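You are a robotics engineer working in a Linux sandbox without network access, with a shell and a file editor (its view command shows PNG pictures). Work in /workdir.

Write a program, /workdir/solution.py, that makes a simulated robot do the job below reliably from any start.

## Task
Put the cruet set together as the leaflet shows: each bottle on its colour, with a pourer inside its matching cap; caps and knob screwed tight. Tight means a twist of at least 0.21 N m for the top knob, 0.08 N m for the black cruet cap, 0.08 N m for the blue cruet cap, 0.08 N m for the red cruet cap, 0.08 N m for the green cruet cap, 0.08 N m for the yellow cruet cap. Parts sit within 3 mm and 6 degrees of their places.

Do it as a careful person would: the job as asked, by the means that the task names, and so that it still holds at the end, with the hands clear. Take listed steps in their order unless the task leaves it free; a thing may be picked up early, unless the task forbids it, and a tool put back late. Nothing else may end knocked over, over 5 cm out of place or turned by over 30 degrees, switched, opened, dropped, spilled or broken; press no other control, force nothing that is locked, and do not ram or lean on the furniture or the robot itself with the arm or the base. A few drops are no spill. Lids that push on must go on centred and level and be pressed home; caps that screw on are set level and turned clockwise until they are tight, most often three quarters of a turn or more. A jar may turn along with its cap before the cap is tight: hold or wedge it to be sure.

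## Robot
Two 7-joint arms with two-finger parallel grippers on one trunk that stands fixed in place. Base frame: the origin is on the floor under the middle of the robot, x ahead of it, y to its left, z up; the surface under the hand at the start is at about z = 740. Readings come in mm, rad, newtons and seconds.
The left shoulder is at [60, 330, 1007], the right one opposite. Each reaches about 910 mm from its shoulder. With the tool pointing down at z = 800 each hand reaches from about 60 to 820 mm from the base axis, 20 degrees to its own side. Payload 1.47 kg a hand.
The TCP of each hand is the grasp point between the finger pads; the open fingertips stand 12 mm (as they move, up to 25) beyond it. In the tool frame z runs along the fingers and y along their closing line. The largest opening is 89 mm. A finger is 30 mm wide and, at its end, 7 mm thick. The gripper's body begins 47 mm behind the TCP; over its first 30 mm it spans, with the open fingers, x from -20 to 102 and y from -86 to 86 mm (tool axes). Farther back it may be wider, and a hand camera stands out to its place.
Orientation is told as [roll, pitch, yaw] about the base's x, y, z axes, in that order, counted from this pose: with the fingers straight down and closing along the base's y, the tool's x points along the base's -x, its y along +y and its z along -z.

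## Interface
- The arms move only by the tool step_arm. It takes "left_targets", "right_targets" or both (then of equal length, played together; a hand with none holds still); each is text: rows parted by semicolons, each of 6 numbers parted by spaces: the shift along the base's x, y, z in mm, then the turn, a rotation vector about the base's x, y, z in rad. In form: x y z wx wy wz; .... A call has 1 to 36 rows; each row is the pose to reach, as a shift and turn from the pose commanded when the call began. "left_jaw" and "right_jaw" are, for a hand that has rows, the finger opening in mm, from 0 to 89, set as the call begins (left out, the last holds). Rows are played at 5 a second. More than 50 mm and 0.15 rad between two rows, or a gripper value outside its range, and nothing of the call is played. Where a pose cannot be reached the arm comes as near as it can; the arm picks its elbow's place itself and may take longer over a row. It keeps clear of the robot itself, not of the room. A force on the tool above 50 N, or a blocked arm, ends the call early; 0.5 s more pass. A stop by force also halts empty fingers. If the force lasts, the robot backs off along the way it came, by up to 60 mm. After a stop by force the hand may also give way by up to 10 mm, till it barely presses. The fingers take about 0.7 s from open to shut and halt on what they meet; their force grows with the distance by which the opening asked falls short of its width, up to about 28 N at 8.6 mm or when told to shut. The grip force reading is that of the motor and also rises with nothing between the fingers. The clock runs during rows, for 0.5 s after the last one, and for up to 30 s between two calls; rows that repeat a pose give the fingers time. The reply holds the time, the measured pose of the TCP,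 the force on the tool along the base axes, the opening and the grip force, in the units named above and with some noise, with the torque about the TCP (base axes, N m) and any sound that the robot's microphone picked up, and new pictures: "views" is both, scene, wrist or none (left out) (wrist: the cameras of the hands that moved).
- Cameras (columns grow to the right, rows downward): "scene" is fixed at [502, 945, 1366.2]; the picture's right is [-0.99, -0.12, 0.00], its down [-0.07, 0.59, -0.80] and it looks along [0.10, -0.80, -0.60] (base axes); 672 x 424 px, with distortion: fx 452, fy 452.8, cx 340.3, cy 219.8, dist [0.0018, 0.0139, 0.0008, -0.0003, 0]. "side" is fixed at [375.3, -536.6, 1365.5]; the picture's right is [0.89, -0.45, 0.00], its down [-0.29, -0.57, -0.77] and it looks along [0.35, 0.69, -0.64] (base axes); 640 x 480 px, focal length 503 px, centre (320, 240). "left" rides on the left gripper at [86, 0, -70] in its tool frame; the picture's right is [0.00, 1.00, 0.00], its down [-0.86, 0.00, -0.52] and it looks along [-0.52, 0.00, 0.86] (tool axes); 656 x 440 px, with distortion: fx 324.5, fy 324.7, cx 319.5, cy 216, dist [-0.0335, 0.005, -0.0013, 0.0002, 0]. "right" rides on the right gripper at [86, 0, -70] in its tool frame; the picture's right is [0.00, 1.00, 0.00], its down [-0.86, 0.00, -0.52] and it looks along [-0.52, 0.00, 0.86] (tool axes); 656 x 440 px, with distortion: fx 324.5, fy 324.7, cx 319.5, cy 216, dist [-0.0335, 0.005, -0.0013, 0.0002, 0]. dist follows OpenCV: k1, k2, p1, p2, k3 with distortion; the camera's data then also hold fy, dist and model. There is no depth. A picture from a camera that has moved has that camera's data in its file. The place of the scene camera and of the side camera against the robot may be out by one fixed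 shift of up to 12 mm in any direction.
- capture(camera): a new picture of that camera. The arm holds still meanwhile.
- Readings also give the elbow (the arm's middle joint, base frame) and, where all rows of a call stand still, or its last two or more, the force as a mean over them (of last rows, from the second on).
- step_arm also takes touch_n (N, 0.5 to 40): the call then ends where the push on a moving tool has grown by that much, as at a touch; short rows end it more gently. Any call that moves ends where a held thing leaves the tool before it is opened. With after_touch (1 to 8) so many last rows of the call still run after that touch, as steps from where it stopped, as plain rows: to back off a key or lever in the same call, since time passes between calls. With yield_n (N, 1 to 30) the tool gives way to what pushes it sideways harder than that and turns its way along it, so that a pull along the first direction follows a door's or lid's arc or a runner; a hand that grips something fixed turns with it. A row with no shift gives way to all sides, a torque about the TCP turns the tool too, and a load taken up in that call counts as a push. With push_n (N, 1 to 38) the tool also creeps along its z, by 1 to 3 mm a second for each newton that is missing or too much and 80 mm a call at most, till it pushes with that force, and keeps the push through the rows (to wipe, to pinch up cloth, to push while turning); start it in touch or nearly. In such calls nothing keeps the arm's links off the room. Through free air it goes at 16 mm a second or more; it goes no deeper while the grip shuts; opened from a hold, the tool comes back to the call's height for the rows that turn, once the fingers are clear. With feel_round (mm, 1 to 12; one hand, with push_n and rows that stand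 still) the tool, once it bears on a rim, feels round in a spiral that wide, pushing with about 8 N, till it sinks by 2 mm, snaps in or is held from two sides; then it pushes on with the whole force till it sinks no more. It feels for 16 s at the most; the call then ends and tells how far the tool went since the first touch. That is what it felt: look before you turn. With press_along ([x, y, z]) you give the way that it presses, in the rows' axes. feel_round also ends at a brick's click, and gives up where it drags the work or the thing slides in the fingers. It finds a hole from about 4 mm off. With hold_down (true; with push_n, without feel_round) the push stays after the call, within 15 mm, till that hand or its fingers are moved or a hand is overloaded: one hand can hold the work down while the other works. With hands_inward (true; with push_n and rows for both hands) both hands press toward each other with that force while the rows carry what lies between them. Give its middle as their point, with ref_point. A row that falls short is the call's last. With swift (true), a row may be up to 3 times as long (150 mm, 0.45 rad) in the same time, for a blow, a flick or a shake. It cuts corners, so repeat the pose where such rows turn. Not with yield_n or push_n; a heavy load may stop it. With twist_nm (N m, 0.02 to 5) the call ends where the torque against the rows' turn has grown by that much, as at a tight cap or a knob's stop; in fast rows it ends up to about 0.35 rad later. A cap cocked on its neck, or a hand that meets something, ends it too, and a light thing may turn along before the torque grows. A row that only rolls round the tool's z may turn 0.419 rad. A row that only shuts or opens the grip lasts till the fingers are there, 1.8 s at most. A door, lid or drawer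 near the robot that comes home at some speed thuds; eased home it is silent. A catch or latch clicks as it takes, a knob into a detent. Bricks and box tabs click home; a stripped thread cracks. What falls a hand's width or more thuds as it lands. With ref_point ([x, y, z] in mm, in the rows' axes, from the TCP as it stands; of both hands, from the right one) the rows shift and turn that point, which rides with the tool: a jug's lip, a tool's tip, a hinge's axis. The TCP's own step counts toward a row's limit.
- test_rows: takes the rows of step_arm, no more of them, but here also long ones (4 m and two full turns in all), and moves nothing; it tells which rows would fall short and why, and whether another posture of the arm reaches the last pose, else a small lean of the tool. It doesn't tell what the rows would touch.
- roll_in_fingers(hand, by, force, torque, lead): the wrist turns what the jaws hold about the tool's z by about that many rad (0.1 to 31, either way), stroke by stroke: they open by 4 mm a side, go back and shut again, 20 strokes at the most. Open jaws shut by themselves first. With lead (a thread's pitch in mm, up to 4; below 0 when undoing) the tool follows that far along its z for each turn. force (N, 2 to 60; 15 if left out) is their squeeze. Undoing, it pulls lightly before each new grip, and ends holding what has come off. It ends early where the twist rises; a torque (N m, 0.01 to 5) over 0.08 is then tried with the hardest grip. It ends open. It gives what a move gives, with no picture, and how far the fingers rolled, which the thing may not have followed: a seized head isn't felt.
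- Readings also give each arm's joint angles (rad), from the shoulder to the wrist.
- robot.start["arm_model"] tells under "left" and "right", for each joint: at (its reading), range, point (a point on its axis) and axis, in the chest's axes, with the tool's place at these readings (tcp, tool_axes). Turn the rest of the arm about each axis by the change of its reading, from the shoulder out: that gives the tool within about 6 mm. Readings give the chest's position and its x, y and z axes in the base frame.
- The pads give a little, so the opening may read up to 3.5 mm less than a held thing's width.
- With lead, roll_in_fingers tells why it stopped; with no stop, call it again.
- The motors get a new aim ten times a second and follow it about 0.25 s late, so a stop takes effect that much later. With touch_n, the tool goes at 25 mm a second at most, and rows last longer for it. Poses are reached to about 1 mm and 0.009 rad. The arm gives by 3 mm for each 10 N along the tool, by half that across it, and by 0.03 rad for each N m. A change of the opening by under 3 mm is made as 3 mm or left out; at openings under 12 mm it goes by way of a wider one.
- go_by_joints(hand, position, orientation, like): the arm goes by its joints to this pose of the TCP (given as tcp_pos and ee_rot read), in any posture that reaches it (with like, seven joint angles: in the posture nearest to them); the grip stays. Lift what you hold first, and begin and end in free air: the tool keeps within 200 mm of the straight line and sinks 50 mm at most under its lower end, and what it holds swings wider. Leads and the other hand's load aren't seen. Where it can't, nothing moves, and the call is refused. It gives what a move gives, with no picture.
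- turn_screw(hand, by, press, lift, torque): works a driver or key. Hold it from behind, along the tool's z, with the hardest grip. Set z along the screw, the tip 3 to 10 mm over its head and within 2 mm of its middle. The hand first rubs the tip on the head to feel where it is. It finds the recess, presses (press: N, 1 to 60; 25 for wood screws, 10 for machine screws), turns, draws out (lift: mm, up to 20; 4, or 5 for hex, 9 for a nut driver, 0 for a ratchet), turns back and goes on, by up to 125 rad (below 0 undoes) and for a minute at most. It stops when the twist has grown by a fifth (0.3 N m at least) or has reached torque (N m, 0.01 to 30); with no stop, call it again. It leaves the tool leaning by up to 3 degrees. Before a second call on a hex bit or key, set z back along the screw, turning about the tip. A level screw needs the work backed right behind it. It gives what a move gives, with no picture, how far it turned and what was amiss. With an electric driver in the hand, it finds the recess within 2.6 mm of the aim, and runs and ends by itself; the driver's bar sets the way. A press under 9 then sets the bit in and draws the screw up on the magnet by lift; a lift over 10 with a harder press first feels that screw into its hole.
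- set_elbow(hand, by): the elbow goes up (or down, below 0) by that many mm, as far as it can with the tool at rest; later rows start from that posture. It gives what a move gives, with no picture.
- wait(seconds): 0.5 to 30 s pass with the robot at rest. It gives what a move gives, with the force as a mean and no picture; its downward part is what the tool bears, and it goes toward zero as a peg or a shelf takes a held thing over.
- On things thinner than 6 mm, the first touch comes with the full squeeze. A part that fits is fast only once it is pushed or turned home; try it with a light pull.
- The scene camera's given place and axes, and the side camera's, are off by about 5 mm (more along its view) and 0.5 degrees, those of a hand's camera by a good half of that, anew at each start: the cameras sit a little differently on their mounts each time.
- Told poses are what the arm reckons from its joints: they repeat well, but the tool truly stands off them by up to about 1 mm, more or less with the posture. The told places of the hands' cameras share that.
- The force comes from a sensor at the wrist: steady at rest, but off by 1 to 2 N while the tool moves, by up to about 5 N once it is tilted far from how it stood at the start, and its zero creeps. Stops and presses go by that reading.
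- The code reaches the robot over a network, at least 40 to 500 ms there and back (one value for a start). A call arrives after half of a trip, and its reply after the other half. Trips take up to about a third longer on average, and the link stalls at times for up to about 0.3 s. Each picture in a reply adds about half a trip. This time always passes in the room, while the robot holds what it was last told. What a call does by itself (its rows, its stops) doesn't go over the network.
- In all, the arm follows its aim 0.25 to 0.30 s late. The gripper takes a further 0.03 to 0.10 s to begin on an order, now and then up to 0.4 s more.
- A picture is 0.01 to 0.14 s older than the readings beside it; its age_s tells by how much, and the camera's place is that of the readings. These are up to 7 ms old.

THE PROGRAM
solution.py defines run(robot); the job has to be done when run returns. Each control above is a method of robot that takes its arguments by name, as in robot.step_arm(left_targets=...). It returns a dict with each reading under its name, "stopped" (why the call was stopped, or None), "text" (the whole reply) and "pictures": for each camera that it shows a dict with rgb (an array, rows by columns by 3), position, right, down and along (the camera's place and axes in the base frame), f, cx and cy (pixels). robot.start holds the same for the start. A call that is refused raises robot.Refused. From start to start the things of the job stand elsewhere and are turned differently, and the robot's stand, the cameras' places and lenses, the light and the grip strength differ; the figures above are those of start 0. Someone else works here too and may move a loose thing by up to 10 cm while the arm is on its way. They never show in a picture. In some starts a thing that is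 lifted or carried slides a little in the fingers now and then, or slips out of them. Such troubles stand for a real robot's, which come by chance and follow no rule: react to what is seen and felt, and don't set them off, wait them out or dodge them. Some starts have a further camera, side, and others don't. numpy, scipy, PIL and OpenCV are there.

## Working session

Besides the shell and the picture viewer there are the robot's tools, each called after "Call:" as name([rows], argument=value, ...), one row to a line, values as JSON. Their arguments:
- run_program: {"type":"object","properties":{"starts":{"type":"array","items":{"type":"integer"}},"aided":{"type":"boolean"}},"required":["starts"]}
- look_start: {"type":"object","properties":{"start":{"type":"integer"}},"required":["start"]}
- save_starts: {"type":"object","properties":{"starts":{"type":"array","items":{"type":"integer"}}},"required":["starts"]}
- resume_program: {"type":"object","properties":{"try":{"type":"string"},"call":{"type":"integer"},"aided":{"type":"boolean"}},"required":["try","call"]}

Start 0 reads:
t: 0.0
left_tcp_pos: [447.2, 268.0, 1008.1]
left_ee_rot: [0.0, 0.0, 0.0]
left_force: [0.0, 0.0, 0.0]
left_wrist_torque: [0.0, 0.0, 0.0]
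left_width: 88.9
left_grip_force: 0.0
left_joint angles: [1.319, -0.557, -0.956, 2.19, -0.463, 1.323, -2.578]
left_elbow: [68.9, 466.0, 1272.0]
right_tcp_pos: [423.1, -187.2, 1027.7]
right_ee_rot: [0.0, -0.002, 0.002]
right_force: [0.0, 0.0, 0.0]
right_wrist_torque: [0.0, 0.0, 0.0]
right_width: 88.9
right_grip_force: 0.0
right_joint angles: [1.417, -0.501, -0.857, 2.157, -0.38, 1.344, -2.428]
right_elbow: [82.0, -445.2, 1281.0]
chest position: [-0.1, 0.1, 1007.2]
chest axes: [[1.0, 0.0004, 0.0], [-0.0004, 1.0, 0.0], [0.0, 0.0, 1.0]]
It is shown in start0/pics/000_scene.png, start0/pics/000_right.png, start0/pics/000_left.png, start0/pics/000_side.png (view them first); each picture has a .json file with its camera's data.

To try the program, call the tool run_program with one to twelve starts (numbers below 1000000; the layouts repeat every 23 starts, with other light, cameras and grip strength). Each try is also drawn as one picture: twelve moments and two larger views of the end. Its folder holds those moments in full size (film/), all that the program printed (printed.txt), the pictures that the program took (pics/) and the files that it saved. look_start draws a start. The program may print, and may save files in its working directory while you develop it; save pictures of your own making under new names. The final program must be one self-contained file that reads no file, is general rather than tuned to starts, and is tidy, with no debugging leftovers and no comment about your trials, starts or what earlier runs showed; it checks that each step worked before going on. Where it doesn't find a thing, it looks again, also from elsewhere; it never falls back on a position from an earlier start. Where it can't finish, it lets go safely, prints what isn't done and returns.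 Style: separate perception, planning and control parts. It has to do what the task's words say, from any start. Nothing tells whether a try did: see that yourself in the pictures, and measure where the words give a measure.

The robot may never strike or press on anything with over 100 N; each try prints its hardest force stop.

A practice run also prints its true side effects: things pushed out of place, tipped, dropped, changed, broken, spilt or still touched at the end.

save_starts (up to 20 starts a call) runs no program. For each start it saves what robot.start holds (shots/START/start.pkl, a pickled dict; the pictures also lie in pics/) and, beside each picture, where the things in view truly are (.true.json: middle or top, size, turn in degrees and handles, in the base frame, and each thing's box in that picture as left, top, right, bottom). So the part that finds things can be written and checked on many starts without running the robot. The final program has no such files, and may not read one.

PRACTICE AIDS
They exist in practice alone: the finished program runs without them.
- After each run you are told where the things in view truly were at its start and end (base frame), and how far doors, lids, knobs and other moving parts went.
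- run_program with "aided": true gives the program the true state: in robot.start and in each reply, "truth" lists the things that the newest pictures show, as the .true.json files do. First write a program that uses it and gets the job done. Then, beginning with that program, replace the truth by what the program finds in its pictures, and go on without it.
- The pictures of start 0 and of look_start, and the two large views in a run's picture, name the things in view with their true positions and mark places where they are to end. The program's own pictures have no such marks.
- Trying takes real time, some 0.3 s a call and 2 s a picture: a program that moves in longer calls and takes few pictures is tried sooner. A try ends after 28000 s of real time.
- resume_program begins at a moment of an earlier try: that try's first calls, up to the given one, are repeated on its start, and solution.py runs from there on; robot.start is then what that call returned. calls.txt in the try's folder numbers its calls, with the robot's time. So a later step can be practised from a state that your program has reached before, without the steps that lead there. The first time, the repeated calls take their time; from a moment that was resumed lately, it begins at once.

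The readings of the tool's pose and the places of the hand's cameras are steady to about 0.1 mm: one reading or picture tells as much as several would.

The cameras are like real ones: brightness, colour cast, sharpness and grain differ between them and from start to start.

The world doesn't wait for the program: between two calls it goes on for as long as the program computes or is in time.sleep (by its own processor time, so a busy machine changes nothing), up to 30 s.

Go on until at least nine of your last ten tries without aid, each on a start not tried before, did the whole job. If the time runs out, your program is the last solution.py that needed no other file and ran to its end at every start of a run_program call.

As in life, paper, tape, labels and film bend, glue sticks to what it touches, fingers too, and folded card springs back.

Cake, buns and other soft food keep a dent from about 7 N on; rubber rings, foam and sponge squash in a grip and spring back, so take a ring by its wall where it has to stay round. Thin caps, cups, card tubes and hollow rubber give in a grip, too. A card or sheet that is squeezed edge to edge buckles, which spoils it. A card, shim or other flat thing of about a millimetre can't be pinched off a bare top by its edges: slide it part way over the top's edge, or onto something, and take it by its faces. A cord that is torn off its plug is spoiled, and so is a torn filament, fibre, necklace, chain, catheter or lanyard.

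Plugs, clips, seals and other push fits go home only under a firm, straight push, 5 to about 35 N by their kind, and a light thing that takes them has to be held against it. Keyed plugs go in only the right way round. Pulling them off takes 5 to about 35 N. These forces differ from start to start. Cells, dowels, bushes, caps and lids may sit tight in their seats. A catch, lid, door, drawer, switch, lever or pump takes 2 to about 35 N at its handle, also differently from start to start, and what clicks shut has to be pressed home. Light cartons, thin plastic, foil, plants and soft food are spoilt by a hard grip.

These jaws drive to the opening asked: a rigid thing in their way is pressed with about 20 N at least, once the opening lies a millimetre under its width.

```bash
cd /workdir; ls -laR . | head -50; cat start0/pics/*.json | head -200; nproc; python3 -V
```

```text
.:
total 16
drwxr-xr-x  4 agent agent 4096 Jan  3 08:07 .
drwxr-xr-x 22 root  root  4096 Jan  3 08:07 ..
drwxr-xr-x  2 agent agent 4096 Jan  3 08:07 pics
drwxr-xr-x  3 agent agent 4096 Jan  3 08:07 start0

./pics:
total 8
drwxr-xr-x 2 agent agent 4096 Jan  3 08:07 .
drwxr-xr-x 4 agent agent 4096 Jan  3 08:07 ..

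./start0:
total 12
drwxr-xr-x 3 agent agent 4096 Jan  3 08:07 .
drwxr-xr-x 4 agent agent 4096 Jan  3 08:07 ..
drwxr-xr-x 2 agent agent 4096 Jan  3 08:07 pics

./start0/pics:
total 1652
drwxr-xr-x 2 agent agent   4096 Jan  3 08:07 .
drwxr-xr-x 3 agent agent   4096 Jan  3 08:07 ..
-rw-r--r-- 1 agent agent    273 Jan  1  1970 000_left.json
-rw-r--r-- 1 agent agent 448833 Jan  1  1970 000_left.png
-rw-r--r-- 1 agent agent    272 Jan  1  1970 000_right.json
-rw-r--r-- 1 agent agent 374044 Jan  1  1970 000_right.png
-rw-r--r-- 1 agent agent    275 Jan  1  1970 000_scene.json
-rw-r--r-- 1 agent agent 424901 Jan  1  1970 000_scene.png
-rw-r--r-- 1 agent agent    197 Jan  1  1970 000_side.json
-rw-r--r-- 1 agent agent 412753 Jan  1  1970 000_side.png
{"position": [360.6, 269.1, 1077.8], "right": [-0.0004, 1.0, -0.0008], "down": [0.8559, 0.0008, 0.5171], "along": [0.5171, -0.0004, -0.8559], "f": 324.5, "cx": 319.5, "cy": 216.0, "fy": 324.7, "dist": [-0.0335, 0.005, -0.0013, 0.0002, 0], "model": "radial", "age_s": 0.022}{"position": [335.7, -188.1, 1098.4], "right": [-0.0002, 1.0, 0.0002], "down": [0.8555, 0.0002, 0.5178], "along": [0.5178, 0.0002, -0.8555], "f": 324.5, "cx": 319.5, "cy": 216.0, "fy": 324.7, "dist": [-0.0335, 0.005, -0.0013, 0.0002, 0], "model": "radial", "age_s": 0.035}{"position": [502.0, 945.0, 1366.2], "right": [-0.9924, -0.1234, 0.0], "down": [-0.0738, 0.5937, -0.8013], "along": [0.0989, -0.7952, -0.5983], "f": 452.0, "cx": 340.3, "cy": 219.8, "fy": 452.8, "dist": [0.0018, 0.0139, 0.0008, -0.0003, 0], "model": "radial", "age_s": 0.035}{"position": [375.3, -536.6, 1365.5], "right": [0.8917, -0.4526, 0.0], "down": [-0.2891, -0.5696, -0.7694], "along": [0.3482, 0.6861, -0.6388], "f": 503.2, "cx": 320.0, "cy": 240.0, "age_s": 0.032}2
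Python 3.13.15
```

View /workdir/start0/pics/000_scene.png

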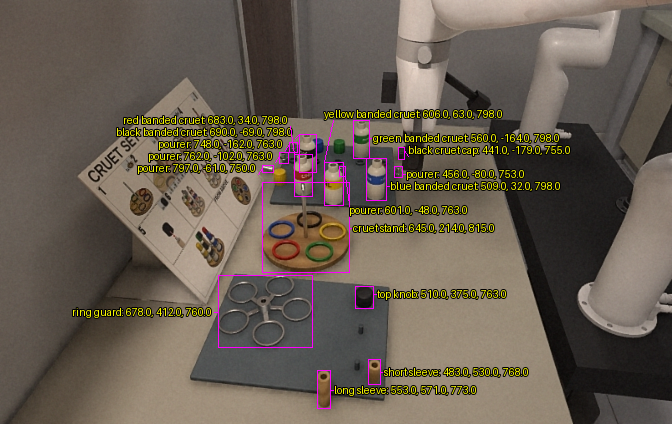

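View /workdir/start0/pics/000_right.png

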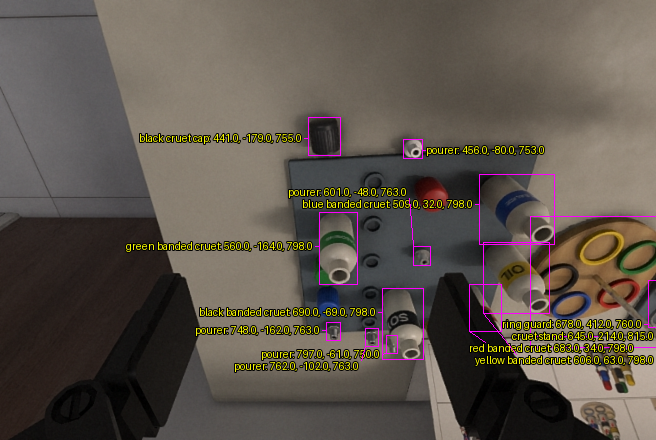

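View /workdir/start0/pics/000_left.png

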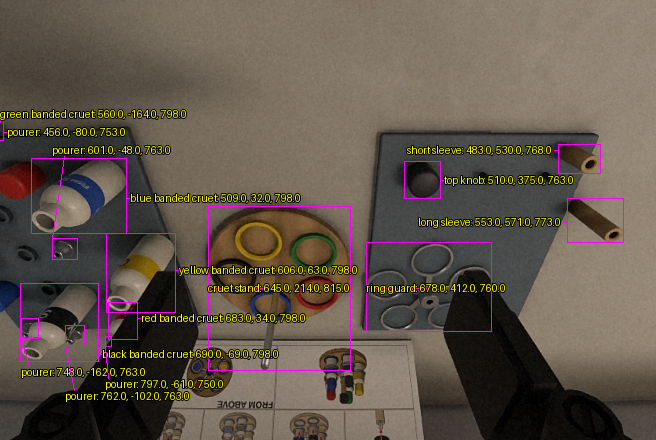

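View /workdir/start0/pics/000_side.png

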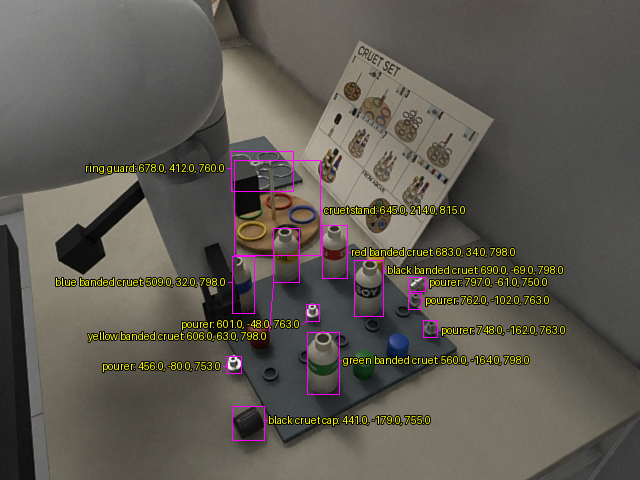

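Call:
save_starts(starts=[0,1,2,3,4,5,6,7,8,9,10,11])

```text
shots/0: start.pkl, pics/000_scene.true.json, pics/000_right.true.json, pics/000_left.true.json, pics/000_side.true.json
shots/1: start.pkl, pics/000_scene.true.json, pics/000_right.true.json, pics/000_left.true.json, pics/000_side.true.json
shots/2: start.pkl, pics/000_scene.true.json, pics/000_right.true.json, pics/000_left.true.json, pics/000_side.true.json
shots/3: start.pkl, pics/000_scene.true.json, pics/000_right.true.json, pics/000_left.true.json, pics/000_side.true.json
shots/4: start.pkl, pics/000_scene.true.json, pics/000_right.true.json, pics/000_left.true.json, pics/000_side.true.json
shots/5: start.pkl, pics/000_scene.true.json, pics/000_right.true.json, pics/000_left.true.json, pics/000_side.true.json
shots/6: start.pkl, pics/000_scene.true.json, pics/000_right.true.json, pics/000_left.true.json, pics/000_side.true.json
shots/7: start.pkl, pics/000_scene.true.json, pics/000_right.true.json, pics/000_left.true.json, pics/000_side.true.json
shots/8: start.pkl, pics/000_scene.true.json, pics/000_right.true.json, pics/000_left.true.json, pics/000_side.true.json
shots/9: start.pkl, pics/000_scene.true.json, pics/000_right.true.json, pics/000_left.true.json, pics/000_side.true.json
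shots/10: start.pkl, pics/000_scene.true.json, pics/000_right.true.json, pics/000_left.true.json, pics/000_side.true.json
shots/11: start.pkl, pics/000_scene.true.json, pics/000_right.true.json, pics/000_left.true.json, pics/000_side.true.json
```

```bash
cd /workdir; ls -R shots/0 shots/1; python3 -c "
import json,pickle
for c in ['scene','right','left','side']:
    d=json.load(open(f'shots/0/pics/000_{c}.true.json'))
    print(c, type(d))
    for t in (d if isinstance(d,list) else d.items()): print('  ',t)
s=pickle.load(open('shots/0/start.pkl','rb'))
for k,v in s.items():
    if k!='pictures': print(k,v)
    else:
        for c,p in v.items(): print(c,{a:(b if a!='rgb' else b.shape) for a,b in p.items()})
"; pip list 2>/dev/null
```

```text
shots/0:
pics
start.pkl

shots/0/pics:
000_left.json
000_left.png
000_left.true.json
000_right.json
000_right.png
000_right.true.json
000_scene.json
000_scene.png
000_scene.true.json
000_side.json
000_side.png
000_side.true.json

shots/1:
pics
start.pkl

shots/1/pics:
000_left.json
000_left.png
000_left.true.json
000_right.json
000_right.png
000_right.true.json
000_scene.json
000_scene.png
000_scene.true.json
000_side.json
000_side.png
000_side.true.json
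scene <class 'dict'>
   ('time_s', 0.0)
   ('things', [{'name': 'cruet stand', 'centre': [645.0, 214.0, 815.0], 'size': [184.0, 184.0, 150.0], 'yaw': 3.0, 'tilt': 0, 'foot_top_z': [740.0, 890.0], 'box': [262, 182, 349, 272]}, {'name': 'short sleeve', 'centre': [483.0, 530.0, 768.0], 'size': [18.0, 17.0, 36.0], 'yaw': -117.0, 'tilt': 0, 'foot_top_z': [750.0, 786.0], 'box': [368, 359, 380, 384]}, {'name': 'long sleeve', 'centre': [553.0, 571.0, 773.0], 'size': [18.0, 17.0, 66.0], 'yaw': -62.0, 'tilt': 0, 'foot_top_z': [740.0, 806.0], 'box': [317, 370, 330, 408]}, {'name': 'ring guard', 'centre': [678.0, 412.0, 760.0], 'size': [163.0, 158.0, 20.0], 'yaw': -87.0, 'tilt': 0, 'foot_top_z': [750.0, 770.0], 'box': [218, 275, 312, 347]}, {'name': 'black banded cruet', 'centre': [690.0, -69.0, 798.0], 'size': [42.0, 42.0, 97.0], 'yaw': -43.0, 'tilt': 0, 'foot_top_z': [750.0, 847.0], 'box': [299, 134, 316, 172]}, {'name': 'pourer', 'centre': [456.0, -80.0, 753.0], 'size': [21.0, 21.0, 26.0], 'yaw': -46.0, 'tilt': 0, 'foot_top_z': [740.0, 766.0], 'box': [394, 166, 402, 177]}, {'name': 'blue banded cruet', 'centre': [509.0, 32.0, 798.0], 'size': [42.0, 42.0, 97.0], 'yaw': -87.0, 'tilt': 0, 'foot_top_z': [750.0, 847.0], 'box': [366, 158, 386, 200]}, {'name': 'pourer', 'centre': [748.0, -162.0, 763.0], 'size': [21.0, 21.0, 26.0], 'yaw': -131.0, 'tilt': 0, 'foot_top_z': [750.0, 776.0], 'box': [289, 142, 297, 152]}, {'name': 'red banded cruet', 'centre': [683.0, 34.0, 798.0], 'size': [42.0, 42.0, 97.0], 'yaw': 61.0, 'tilt': 0, 'foot_top_z': [750.0, 847.0], 'box': [294, 154, 312, 196]}, {'name': 'pourer', 'centre': [601.0, -48.0, 763.0], 'size': [21.0, 21.0, 26.0], 'yaw': -7.0, 'tilt': 0, 'foot_top_z': [750.0, 776.0], 'box': [339, 166, 345, 176]}, {'name': 'green banded cruet', 'centre':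 [560.0, -164.0, 798.0], 'size': [42.0, 42.0, 97.0], 'yaw': -109.0, 'tilt': 0, 'foot_top_z': [750.0, 847.0], 'box': [353, 120, 369, 158]}, {'name': 'pourer', 'centre': [797.0, -61.0, 750.0], 'size': [21.0, 21.0, 26.0], 'yaw': 154.0, 'tilt': 73, 'foot_top_z': [735.0, 766.0], 'box': [262, 165, 273, 172]}, {'name': 'yellow banded cruet', 'centre': [606.0, 63.0, 798.0], 'size': [42.0, 42.0, 97.0], 'yaw': -41.0, 'tilt': 0, 'foot_top_z': [750.0, 847.0], 'box': [324, 162, 343, 205]}, {'name': 'pourer', 'centre': [762.0, -102.0, 763.0], 'size': [21.0, 21.0, 26.0], 'yaw': -141.0, 'tilt': 0, 'foot_top_z': [750.0, 776.0], 'box': [279, 152, 288, 163]}, {'name': 'top knob', 'centre': [510.0, 375.0, 763.0], 'size': [32.0, 32.0, 26.0], 'yaw': 90.0, 'tilt': 0, 'foot_top_z': [750.0, 776.0], 'box': [355, 286, 373, 308]}, {'name': 'black cruet cap', 'centre': [441.0, -179.0, 755.0], 'size': [31.0, 31.0, 33.0], 'yaw': -83.0, 'tilt': 90, 'foot_top_z': [737.0, 773.0], 'box': [398, 147, 404, 159]}])
right <class 'dict'>
   ('time_s', 0.0)
   ('things', [{'name': 'cruet stand', 'centre': [645.0, 214.0, 815.0], 'size': [184.0, 184.0, 150.0], 'yaw': 3.0, 'tilt': 0, 'foot_top_z': [740.0, 890.0], 'box': [530, 216, 664, 347]}, {'name': 'short sleeve', 'centre': [483.0, 530.0, 768.0], 'size': [18.0, 17.0, 36.0], 'yaw': -117.0, 'tilt': 0, 'foot_top_z': [750.0, 786.0]}, {'name': 'long sleeve', 'centre': [553.0, 571.0, 773.0], 'size': [18.0, 17.0, 66.0], 'yaw': -62.0, 'tilt': 0, 'foot_top_z': [740.0, 806.0]}, {'name': 'ring guard', 'centre': [678.0, 412.0, 760.0], 'size': [163.0, 158.0, 20.0], 'yaw': -87.0, 'tilt': 0, 'foot_top_z': [750.0, 770.0], 'box': [648, 280, 663, 327]}, {'name': 'black banded cruet', 'centre': [690.0, -69.0, 798.0], 'size': [42.0, 42.0, 97.0], 'yaw': -43.0, 'tilt': 0, 'foot_top_z':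 [750.0, 847.0], 'box': [382, 288, 423, 359]}, {'name': 'pourer', 'centre': [456.0, -80.0, 753.0], 'size': [21.0, 21.0, 26.0], 'yaw': -46.0, 'tilt': 0, 'foot_top_z': [740.0, 766.0], 'box': [403, 139, 422, 158]}, {'name': 'blue banded cruet', 'centre': [509.0, 32.0, 798.0], 'size': [42.0, 42.0, 97.0], 'yaw': -87.0, 'tilt': 0, 'foot_top_z': [750.0, 847.0], 'box': [479, 174, 554, 244]}, {'name': 'pourer', 'centre': [748.0, -162.0, 763.0], 'size': [21.0, 21.0, 26.0], 'yaw': -131.0, 'tilt': 0, 'foot_top_z': [750.0, 776.0], 'box': [326, 322, 340, 340]}, {'name': 'red banded cruet', 'centre': [683.0, 34.0, 798.0], 'size': [42.0, 42.0, 97.0], 'yaw': 61.0, 'tilt': 0, 'foot_top_z': [750.0, 847.0], 'box': [469, 284, 501, 331]}, {'name': 'pourer', 'centre': [601.0, -48.0, 763.0], 'size': [21.0, 21.0, 26.0], 'yaw': -7.0, 'tilt': 0, 'foot_top_z': [750.0, 776.0], 'box': [413, 246, 430, 265]}, {'name': 'green banded cruet', 'centre': [560.0, -164.0, 798.0], 'size': [42.0, 42.0, 97.0], 'yaw': -109.0, 'tilt': 0, 'foot_top_z': [750.0, 847.0], 'box': [319, 212, 357, 284]}, {'name': 'pourer', 'centre': [797.0, -61.0, 750.0], 'size': [21.0, 21.0, 26.0], 'yaw': 154.0, 'tilt': 73, 'foot_top_z': [735.0, 766.0], 'box': [386, 335, 397, 353]}, {'name': 'yellow banded cruet', 'centre': [606.0, 63.0, 798.0], 'size': [42.0, 42.0, 97.0], 'yaw': -41.0, 'tilt': 0, 'foot_top_z': [750.0, 847.0], 'box': [483, 242, 549, 313]}, {'name': 'pourer', 'centre': [762.0, -102.0, 763.0], 'size': [21.0, 21.0, 26.0], 'yaw': -141.0, 'tilt': 0, 'foot_top_z': [750.0, 776.0], 'box': [365, 328, 378, 346]}, {'name': 'top knob', 'centre': [510.0, 375.0, 763.0], 'size': [32.0, 32.0, 26.0], 'yaw': 90.0, 'tilt': 0, 'foot_top_z': [750.0, 776.0]}, {'name': 'black cruet cap', 'centre': [441.0, -179.0, 755.0], 'size': [31.0, 31.0, 33.0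], 'yaw': -83.0, 'tilt': 90, 'foot_top_z': [737.0, 773.0], 'box': [308, 117, 340, 155]}])
left <class 'dict'>
   ('time_s', 0.0)
   ('things', [{'name': 'cruet stand', 'centre': [645.0, 214.0, 815.0], 'size': [184.0, 184.0, 150.0], 'yaw': 3.0, 'tilt': 0, 'foot_top_z': [740.0, 890.0], 'box': [208, 206, 350, 370]}, {'name': 'short sleeve', 'centre': [483.0, 530.0, 768.0], 'size': [18.0, 17.0, 36.0], 'yaw': -117.0, 'tilt': 0, 'foot_top_z': [750.0, 786.0], 'box': [558, 144, 600, 173]}, {'name': 'long sleeve', 'centre': [553.0, 571.0, 773.0], 'size': [18.0, 17.0, 66.0], 'yaw': -62.0, 'tilt': 0, 'foot_top_z': [740.0, 806.0], 'box': [567, 198, 623, 242]}, {'name': 'ring guard', 'centre': [678.0, 412.0, 760.0], 'size': [163.0, 158.0, 20.0], 'yaw': -87.0, 'tilt': 0, 'foot_top_z': [750.0, 770.0], 'box': [366, 242, 491, 331]}, {'name': 'black banded cruet', 'centre': [690.0, -69.0, 798.0], 'size': [42.0, 42.0, 97.0], 'yaw': -43.0, 'tilt': 0, 'foot_top_z': [750.0, 847.0], 'box': [20, 283, 98, 361]}, {'name': 'pourer', 'centre': [456.0, -80.0, 753.0], 'size': [21.0, 21.0, 26.0], 'yaw': -46.0, 'tilt': 0, 'foot_top_z': [740.0, 766.0], 'box': [-24, 120, 3, 140]}, {'name': 'blue banded cruet', 'centre': [509.0, 32.0, 798.0], 'size': [42.0, 42.0, 97.0], 'yaw': -87.0, 'tilt': 0, 'foot_top_z': [750.0, 847.0], 'box': [31, 158, 126, 233]}, {'name': 'pourer', 'centre': [748.0, -162.0, 763.0], 'size': [21.0, 21.0, 26.0], 'yaw': -131.0, 'tilt': 0, 'foot_top_z': [750.0, 776.0], 'box': [21, 318, 38, 338]}, {'name': 'red banded cruet', 'centre': [683.0, 34.0, 798.0], 'size': [42.0, 42.0, 97.0], 'yaw': 61.0, 'tilt': 0, 'foot_top_z': [750.0, 847.0], 'box': [108, 302, 137, 339]}, {'name': 'pourer', 'centre': [601.0, -48.0, 763.0], 'size': [21.0, 21.0, 26.0], 'yaw': -7.0, 'tilt': 0, 'foot_top_z': [750.0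, 776.0], 'box': [52, 238, 77, 259]}, {'name': 'green banded cruet', 'centre': [560.0, -164.0, 798.0], 'size': [42.0, 42.0, 97.0], 'yaw': -109.0, 'tilt': 0, 'foot_top_z': [750.0, 847.0], 'box': [-24, 209, -15, 232]}, {'name': 'pourer', 'centre': [797.0, -61.0, 750.0], 'size': [21.0, 21.0, 26.0], 'yaw': 154.0, 'tilt': 73, 'foot_top_z': [735.0, 766.0], 'box': [105, 336, 111, 346]}, {'name': 'yellow banded cruet', 'centre': [606.0, 63.0, 798.0], 'size': [42.0, 42.0, 97.0], 'yaw': -41.0, 'tilt': 0, 'foot_top_z': [750.0, 847.0], 'box': [106, 233, 175, 312]}, {'name': 'pourer', 'centre': [762.0, -102.0, 763.0], 'size': [21.0, 21.0, 26.0], 'yaw': -141.0, 'tilt': 0, 'foot_top_z': [750.0, 776.0], 'box': [65, 325, 84, 345]}, {'name': 'top knob', 'centre': [510.0, 375.0, 763.0], 'size': [32.0, 32.0, 26.0], 'yaw': 90.0, 'tilt': 0, 'foot_top_z': [750.0, 776.0], 'box': [404, 161, 440, 198]}, {'name': 'black cruet cap', 'centre': [441.0, -179.0, 755.0], 'size': [31.0, 31.0, 33.0], 'yaw': -83.0, 'tilt': 90, 'foot_top_z': [737.0, 773.0]}])
side <class 'dict'>
   ('time_s', 0.0)
   ('things', [{'name': 'cruet stand', 'centre': [645.0, 214.0, 815.0], 'size': [184.0, 184.0, 150.0], 'yaw': 3.0, 'tilt': 0, 'foot_top_z': [740.0, 890.0], 'box': [234, 160, 320, 255]}, {'name': 'short sleeve', 'centre': [483.0, 530.0, 768.0], 'size': [18.0, 17.0, 36.0], 'yaw': -117.0, 'tilt': 0, 'foot_top_z': [750.0, 786.0]}, {'name': 'long sleeve', 'centre': [553.0, 571.0, 773.0], 'size': [18.0, 17.0, 66.0], 'yaw': -62.0, 'tilt': 0, 'foot_top_z': [740.0, 806.0]}, {'name': 'ring guard', 'centre': [678.0, 412.0, 760.0], 'size': [163.0, 158.0, 20.0], 'yaw': -87.0, 'tilt': 0, 'foot_top_z': [750.0, 770.0], 'box': [231, 151, 293, 191]}, {'name': 'black banded cruet', 'centre': [690.0, -69.0, 798.0], 'size': [42.0, 42.0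, 97.0], 'yaw': -43.0, 'tilt': 0, 'foot_top_z': [750.0, 847.0], 'box': [354, 260, 383, 316]}, {'name': 'pourer', 'centre': [456.0, -80.0, 753.0], 'size': [21.0, 21.0, 26.0], 'yaw': -46.0, 'tilt': 0, 'foot_top_z': [740.0, 766.0], 'box': [227, 356, 241, 373]}, {'name': 'blue banded cruet', 'centre': [509.0, 32.0, 798.0], 'size': [42.0, 42.0, 97.0], 'yaw': -87.0, 'tilt': 0, 'foot_top_z': [750.0, 847.0], 'box': [232, 256, 254, 313]}, {'name': 'pourer', 'centre': [748.0, -162.0, 763.0], 'size': [21.0, 21.0, 26.0], 'yaw': -131.0, 'tilt': 0, 'foot_top_z': [750.0, 776.0], 'box': [423, 320, 437, 337]}, {'name': 'red banded cruet', 'centre': [683.0, 34.0, 798.0], 'size': [42.0, 42.0, 97.0], 'yaw': 61.0, 'tilt': 0, 'foot_top_z': [750.0, 847.0], 'box': [322, 225, 347, 278]}, {'name': 'pourer', 'centre': [601.0, -48.0, 763.0], 'size': [21.0, 21.0, 26.0], 'yaw': -7.0, 'tilt': 0, 'foot_top_z': [750.0, 776.0], 'box': [306, 304, 319, 321]}, {'name': 'green banded cruet', 'centre': [560.0, -164.0, 798.0], 'size': [42.0, 42.0, 97.0], 'yaw': -109.0, 'tilt': 0, 'foot_top_z': [750.0, 847.0], 'box': [307, 332, 339, 394]}, {'name': 'pourer', 'centre': [797.0, -61.0, 750.0], 'size': [21.0, 21.0, 26.0], 'yaw': 154.0, 'tilt': 73, 'foot_top_z': [735.0, 766.0], 'box': [409, 277, 425, 291]}, {'name': 'yellow banded cruet', 'centre': [606.0, 63.0, 798.0], 'size': [42.0, 42.0, 97.0], 'yaw': -41.0, 'tilt': 0, 'foot_top_z': [750.0, 847.0], 'box': [273, 228, 299, 282]}, {'name': 'pourer', 'centre': [762.0, -102.0, 763.0], 'size': [21.0, 21.0, 26.0], 'yaw': -141.0, 'tilt': 0, 'foot_top_z': [750.0, 776.0], 'box': [408, 293, 421, 309]}, {'name': 'top knob', 'centre': [510.0, 375.0, 763.0], 'size': [32.0, 32.0, 26.0], 'yaw': 90.0, 'tilt': 0, 'foot_top_z': [750.0, 776.0]}, {'name': 'black cruet cap', 'centre':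 [441.0, -179.0, 755.0], 'size': [31.0, 31.0, 33.0], 'yaw': -83.0, 'tilt': 90, 'foot_top_z': [737.0, 773.0], 'box': [232, 406, 264, 440]}])
stopped None
text t: 0.0
left_tcp_pos: [447.2, 268.0, 1008.1]
left_ee_rot: [0.0, 0.0, 0.0]
left_force: [0.0, 0.0, 0.0]
left_wrist_torque: [0.0, 0.0, 0.0]
left_width: 88.9
left_grip_force: 0.0
left_joint angles: [1.319, -0.557, -0.956, 2.19, -0.463, 1.323, -2.578]
left_elbow: [68.9, 466.0, 1272.0]
right_tcp_pos: [423.1, -187.2, 1027.7]
right_ee_rot: [0.0, -0.002, 0.002]
right_force: [0.0, 0.0, 0.0]
right_wrist_torque: [0.0, 0.0, 0.0]
right_width: 88.9
right_grip_force: 0.0
right_joint angles: [1.417, -0.501, -0.857, 2.157, -0.38, 1.344, -2.428]
right_elbow: [82.0, -445.2, 1281.0]
chest position: [-0.1, 0.1, 1007.2]
chest axes: [[1.0, 0.0004, 0.0], [-0.0004, 1.0, 0.0], [0.0, 0.0, 1.0]]
t 0.0
left_tcp_pos [447.2, 268.0, 1008.1]
left_ee_rot [0.0, 0.0, 0.0]
left_force [0.0, 0.0, 0.0]
left_wrist_torque [0.0, 0.0, 0.0]
left_width 88.9
left_grip_force 0.0
left_joint angles [1.319, -0.557, -0.956, 2.19, -0.463, 1.323, -2.578]
left_elbow [68.9, 466.0, 1272.0]
right_tcp_pos [423.1, -187.2, 1027.7]
right_ee_rot [0.0, -0.002, 0.002]
right_force [0.0, 0.0, 0.0]
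right_wrist_torque [0.0, 0.0, 0.0]
right_width 88.9
right_grip_force 0.0
right_joint angles [1.417, -0.501, -0.857, 2.157, -0.38, 1.344, -2.428]
right_elbow [82.0, -445.2, 1281.0]
chest position [-0.1, 0.1, 1007.2]
chest axes [[1.0, 0.0004, 0.0], [-0.0004, 1.0, 0.0], [0.0, 0.0, 1.0]]
scene {'position': array([ 502. ,  945. , 1366.2]), 'right': array([-0.9924, -0.1234,  0.    ]), 'down': array([-0.0738,  0.5937, -0.8013]), 'along': array([ 0.0989, -0.7952, -0.5983]), 'f': 452.0, 'cx': 340.3, 'cy': 219.8, 'fy': 452.8, 'dist': array([ 0.0018,  0.0139,  0.0008, -0.0003,  0.    ]), 'model': 'radial', 'age_s': 0.035, 'rgb': (424, 672, 3)}
right {'position': array([ 335.7, -188.1, 1098.4]), 'right': array([-2.e-04,  1.e+00,  2.e-04]), 'down': array([8.555e-01, 2.000e-04, 5.178e-01]), 'along': array([ 5.178e-01,  2.000e-04, -8.555e-01]), 'f': 324.5, 'cx': 319.5, 'cy': 216.0, 'fy': 324.7, 'dist': array([-0.0335,  0.005 , -0.0013,  0.0002,  0.    ]), 'model': 'radial', 'age_s': 0.035, 'rgb': (440, 656, 3)}
left {'position': array([ 360.6,  269.1, 1077.8]), 'right': array([-4.e-04,  1.e+00, -8.e-04]), 'down': array([8.559e-01, 8.000e-04, 5.171e-01]), 'along': array([ 5.171e-01, -4.000e-04, -8.559e-01]), 'f': 324.5, 'cx': 319.5, 'cy': 216.0, 'fy': 324.7, 'dist': array([-0.0335,  0.005 , -0.0013,  0.0002,  0.    ]), 'model': 'radial', 'age_s': 0.022, 'rgb': (440, 656, 3)}
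side {'position': array([ 375.3, -536.6, 1365.5]), 'right': array([ 0.8917, -0.4526,  0.    ]), 'down': array([-0.2891, -0.5696, -0.7694]), 'along': array([ 0.3482,  0.6861, -0.6388]), 'f': 503.2, 'cx': 320.0, 'cy': 240.0, 'age_s': 0.032, 'rgb': (480, 640, 3)}
arm_model {'left': {'at': [1.31947, -0.55693, -0.95627, 2.19074, -0.46199, 1.32313, -2.5775], 'range': [[-3.05433, 3.05433], [-2.02458, 2.05949], [-3.05433, 3.05433], [-0.05236, 3.15905], [-3.05433, 3.05433], [-1.65806, 3.10669], [-3.05433, 3.05433]], 'point': [[60.0, 330.0, 0.0], [60.0, 330.0, 0.0], [21.5, 480.0, 248.7], [69.4, 465.8, 264.7], [382.9, 308.5, 248.0], [382.9, 308.5, 248.0], [447.2, 267.9, 151.0]], 'axis': [[0.0, 0.0, -1.0], [0.9686, 0.2486, 0.0], [0.1314, -0.512, -0.8489], [0.386, 0.8152, -0.4319], [-0.8195, 0.5179, 0.2453], [0.5343, 0.8453, 0.0003], [0.0, -0.0003, 1.0]], 'slides': [False, False, False, False, False, False, False], 'tcp': [447.2, 267.9, 1.2], 'tool_axes': [[-1.0, -0.0005, 0.0], [-0.0005, 1.0, 0.0003], [0.0, 0.0003, -1.0]]}, 'right': {'at': [1.41703, -0.50039, -0.85626, 2.15688, -0.38101, 1.34425, -2.42723], 'range': [[-3.05433, 3.05433], [-2.02458, 2.05949], [-3.05433, 3.05433], [-0.05236, 3.15905], [-3.05433, 3.05433], [-1.65806, 3.10669], [-3.05433, 3.05433]], 'point': [[60.0, -330.0, 0.0], [60.0, -330.0, 0.0], [38.5, -468.9, 257.1], [82.3, -445.2, 273.6], [365.4, -237.5, 267.2], [365.4, -237.5, 267.2], [422.9, -187.6, 170.3]], 'axis': [[0.0, 0.0, 1.0], [-0.9882, 0.1532, 0.0], [-0.0735, -0.4741, 0.8774], [-0.5459, 0.7554, 0.3624], [0.736, 0.6391, -0.2234], [-0.6557, 0.755, -0.0001], [0.001, 0.0008, -1.0]], 'slides': [False, False, False, False, False, False, False], 'tcp': [423.0, -187.5, 20.5], 'tool_axes': [[-1.0, -0.0007, -0.001], [-0.0007, 1.0, 0.0008], [0.001, 0.0008, -1.0]]}}
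```

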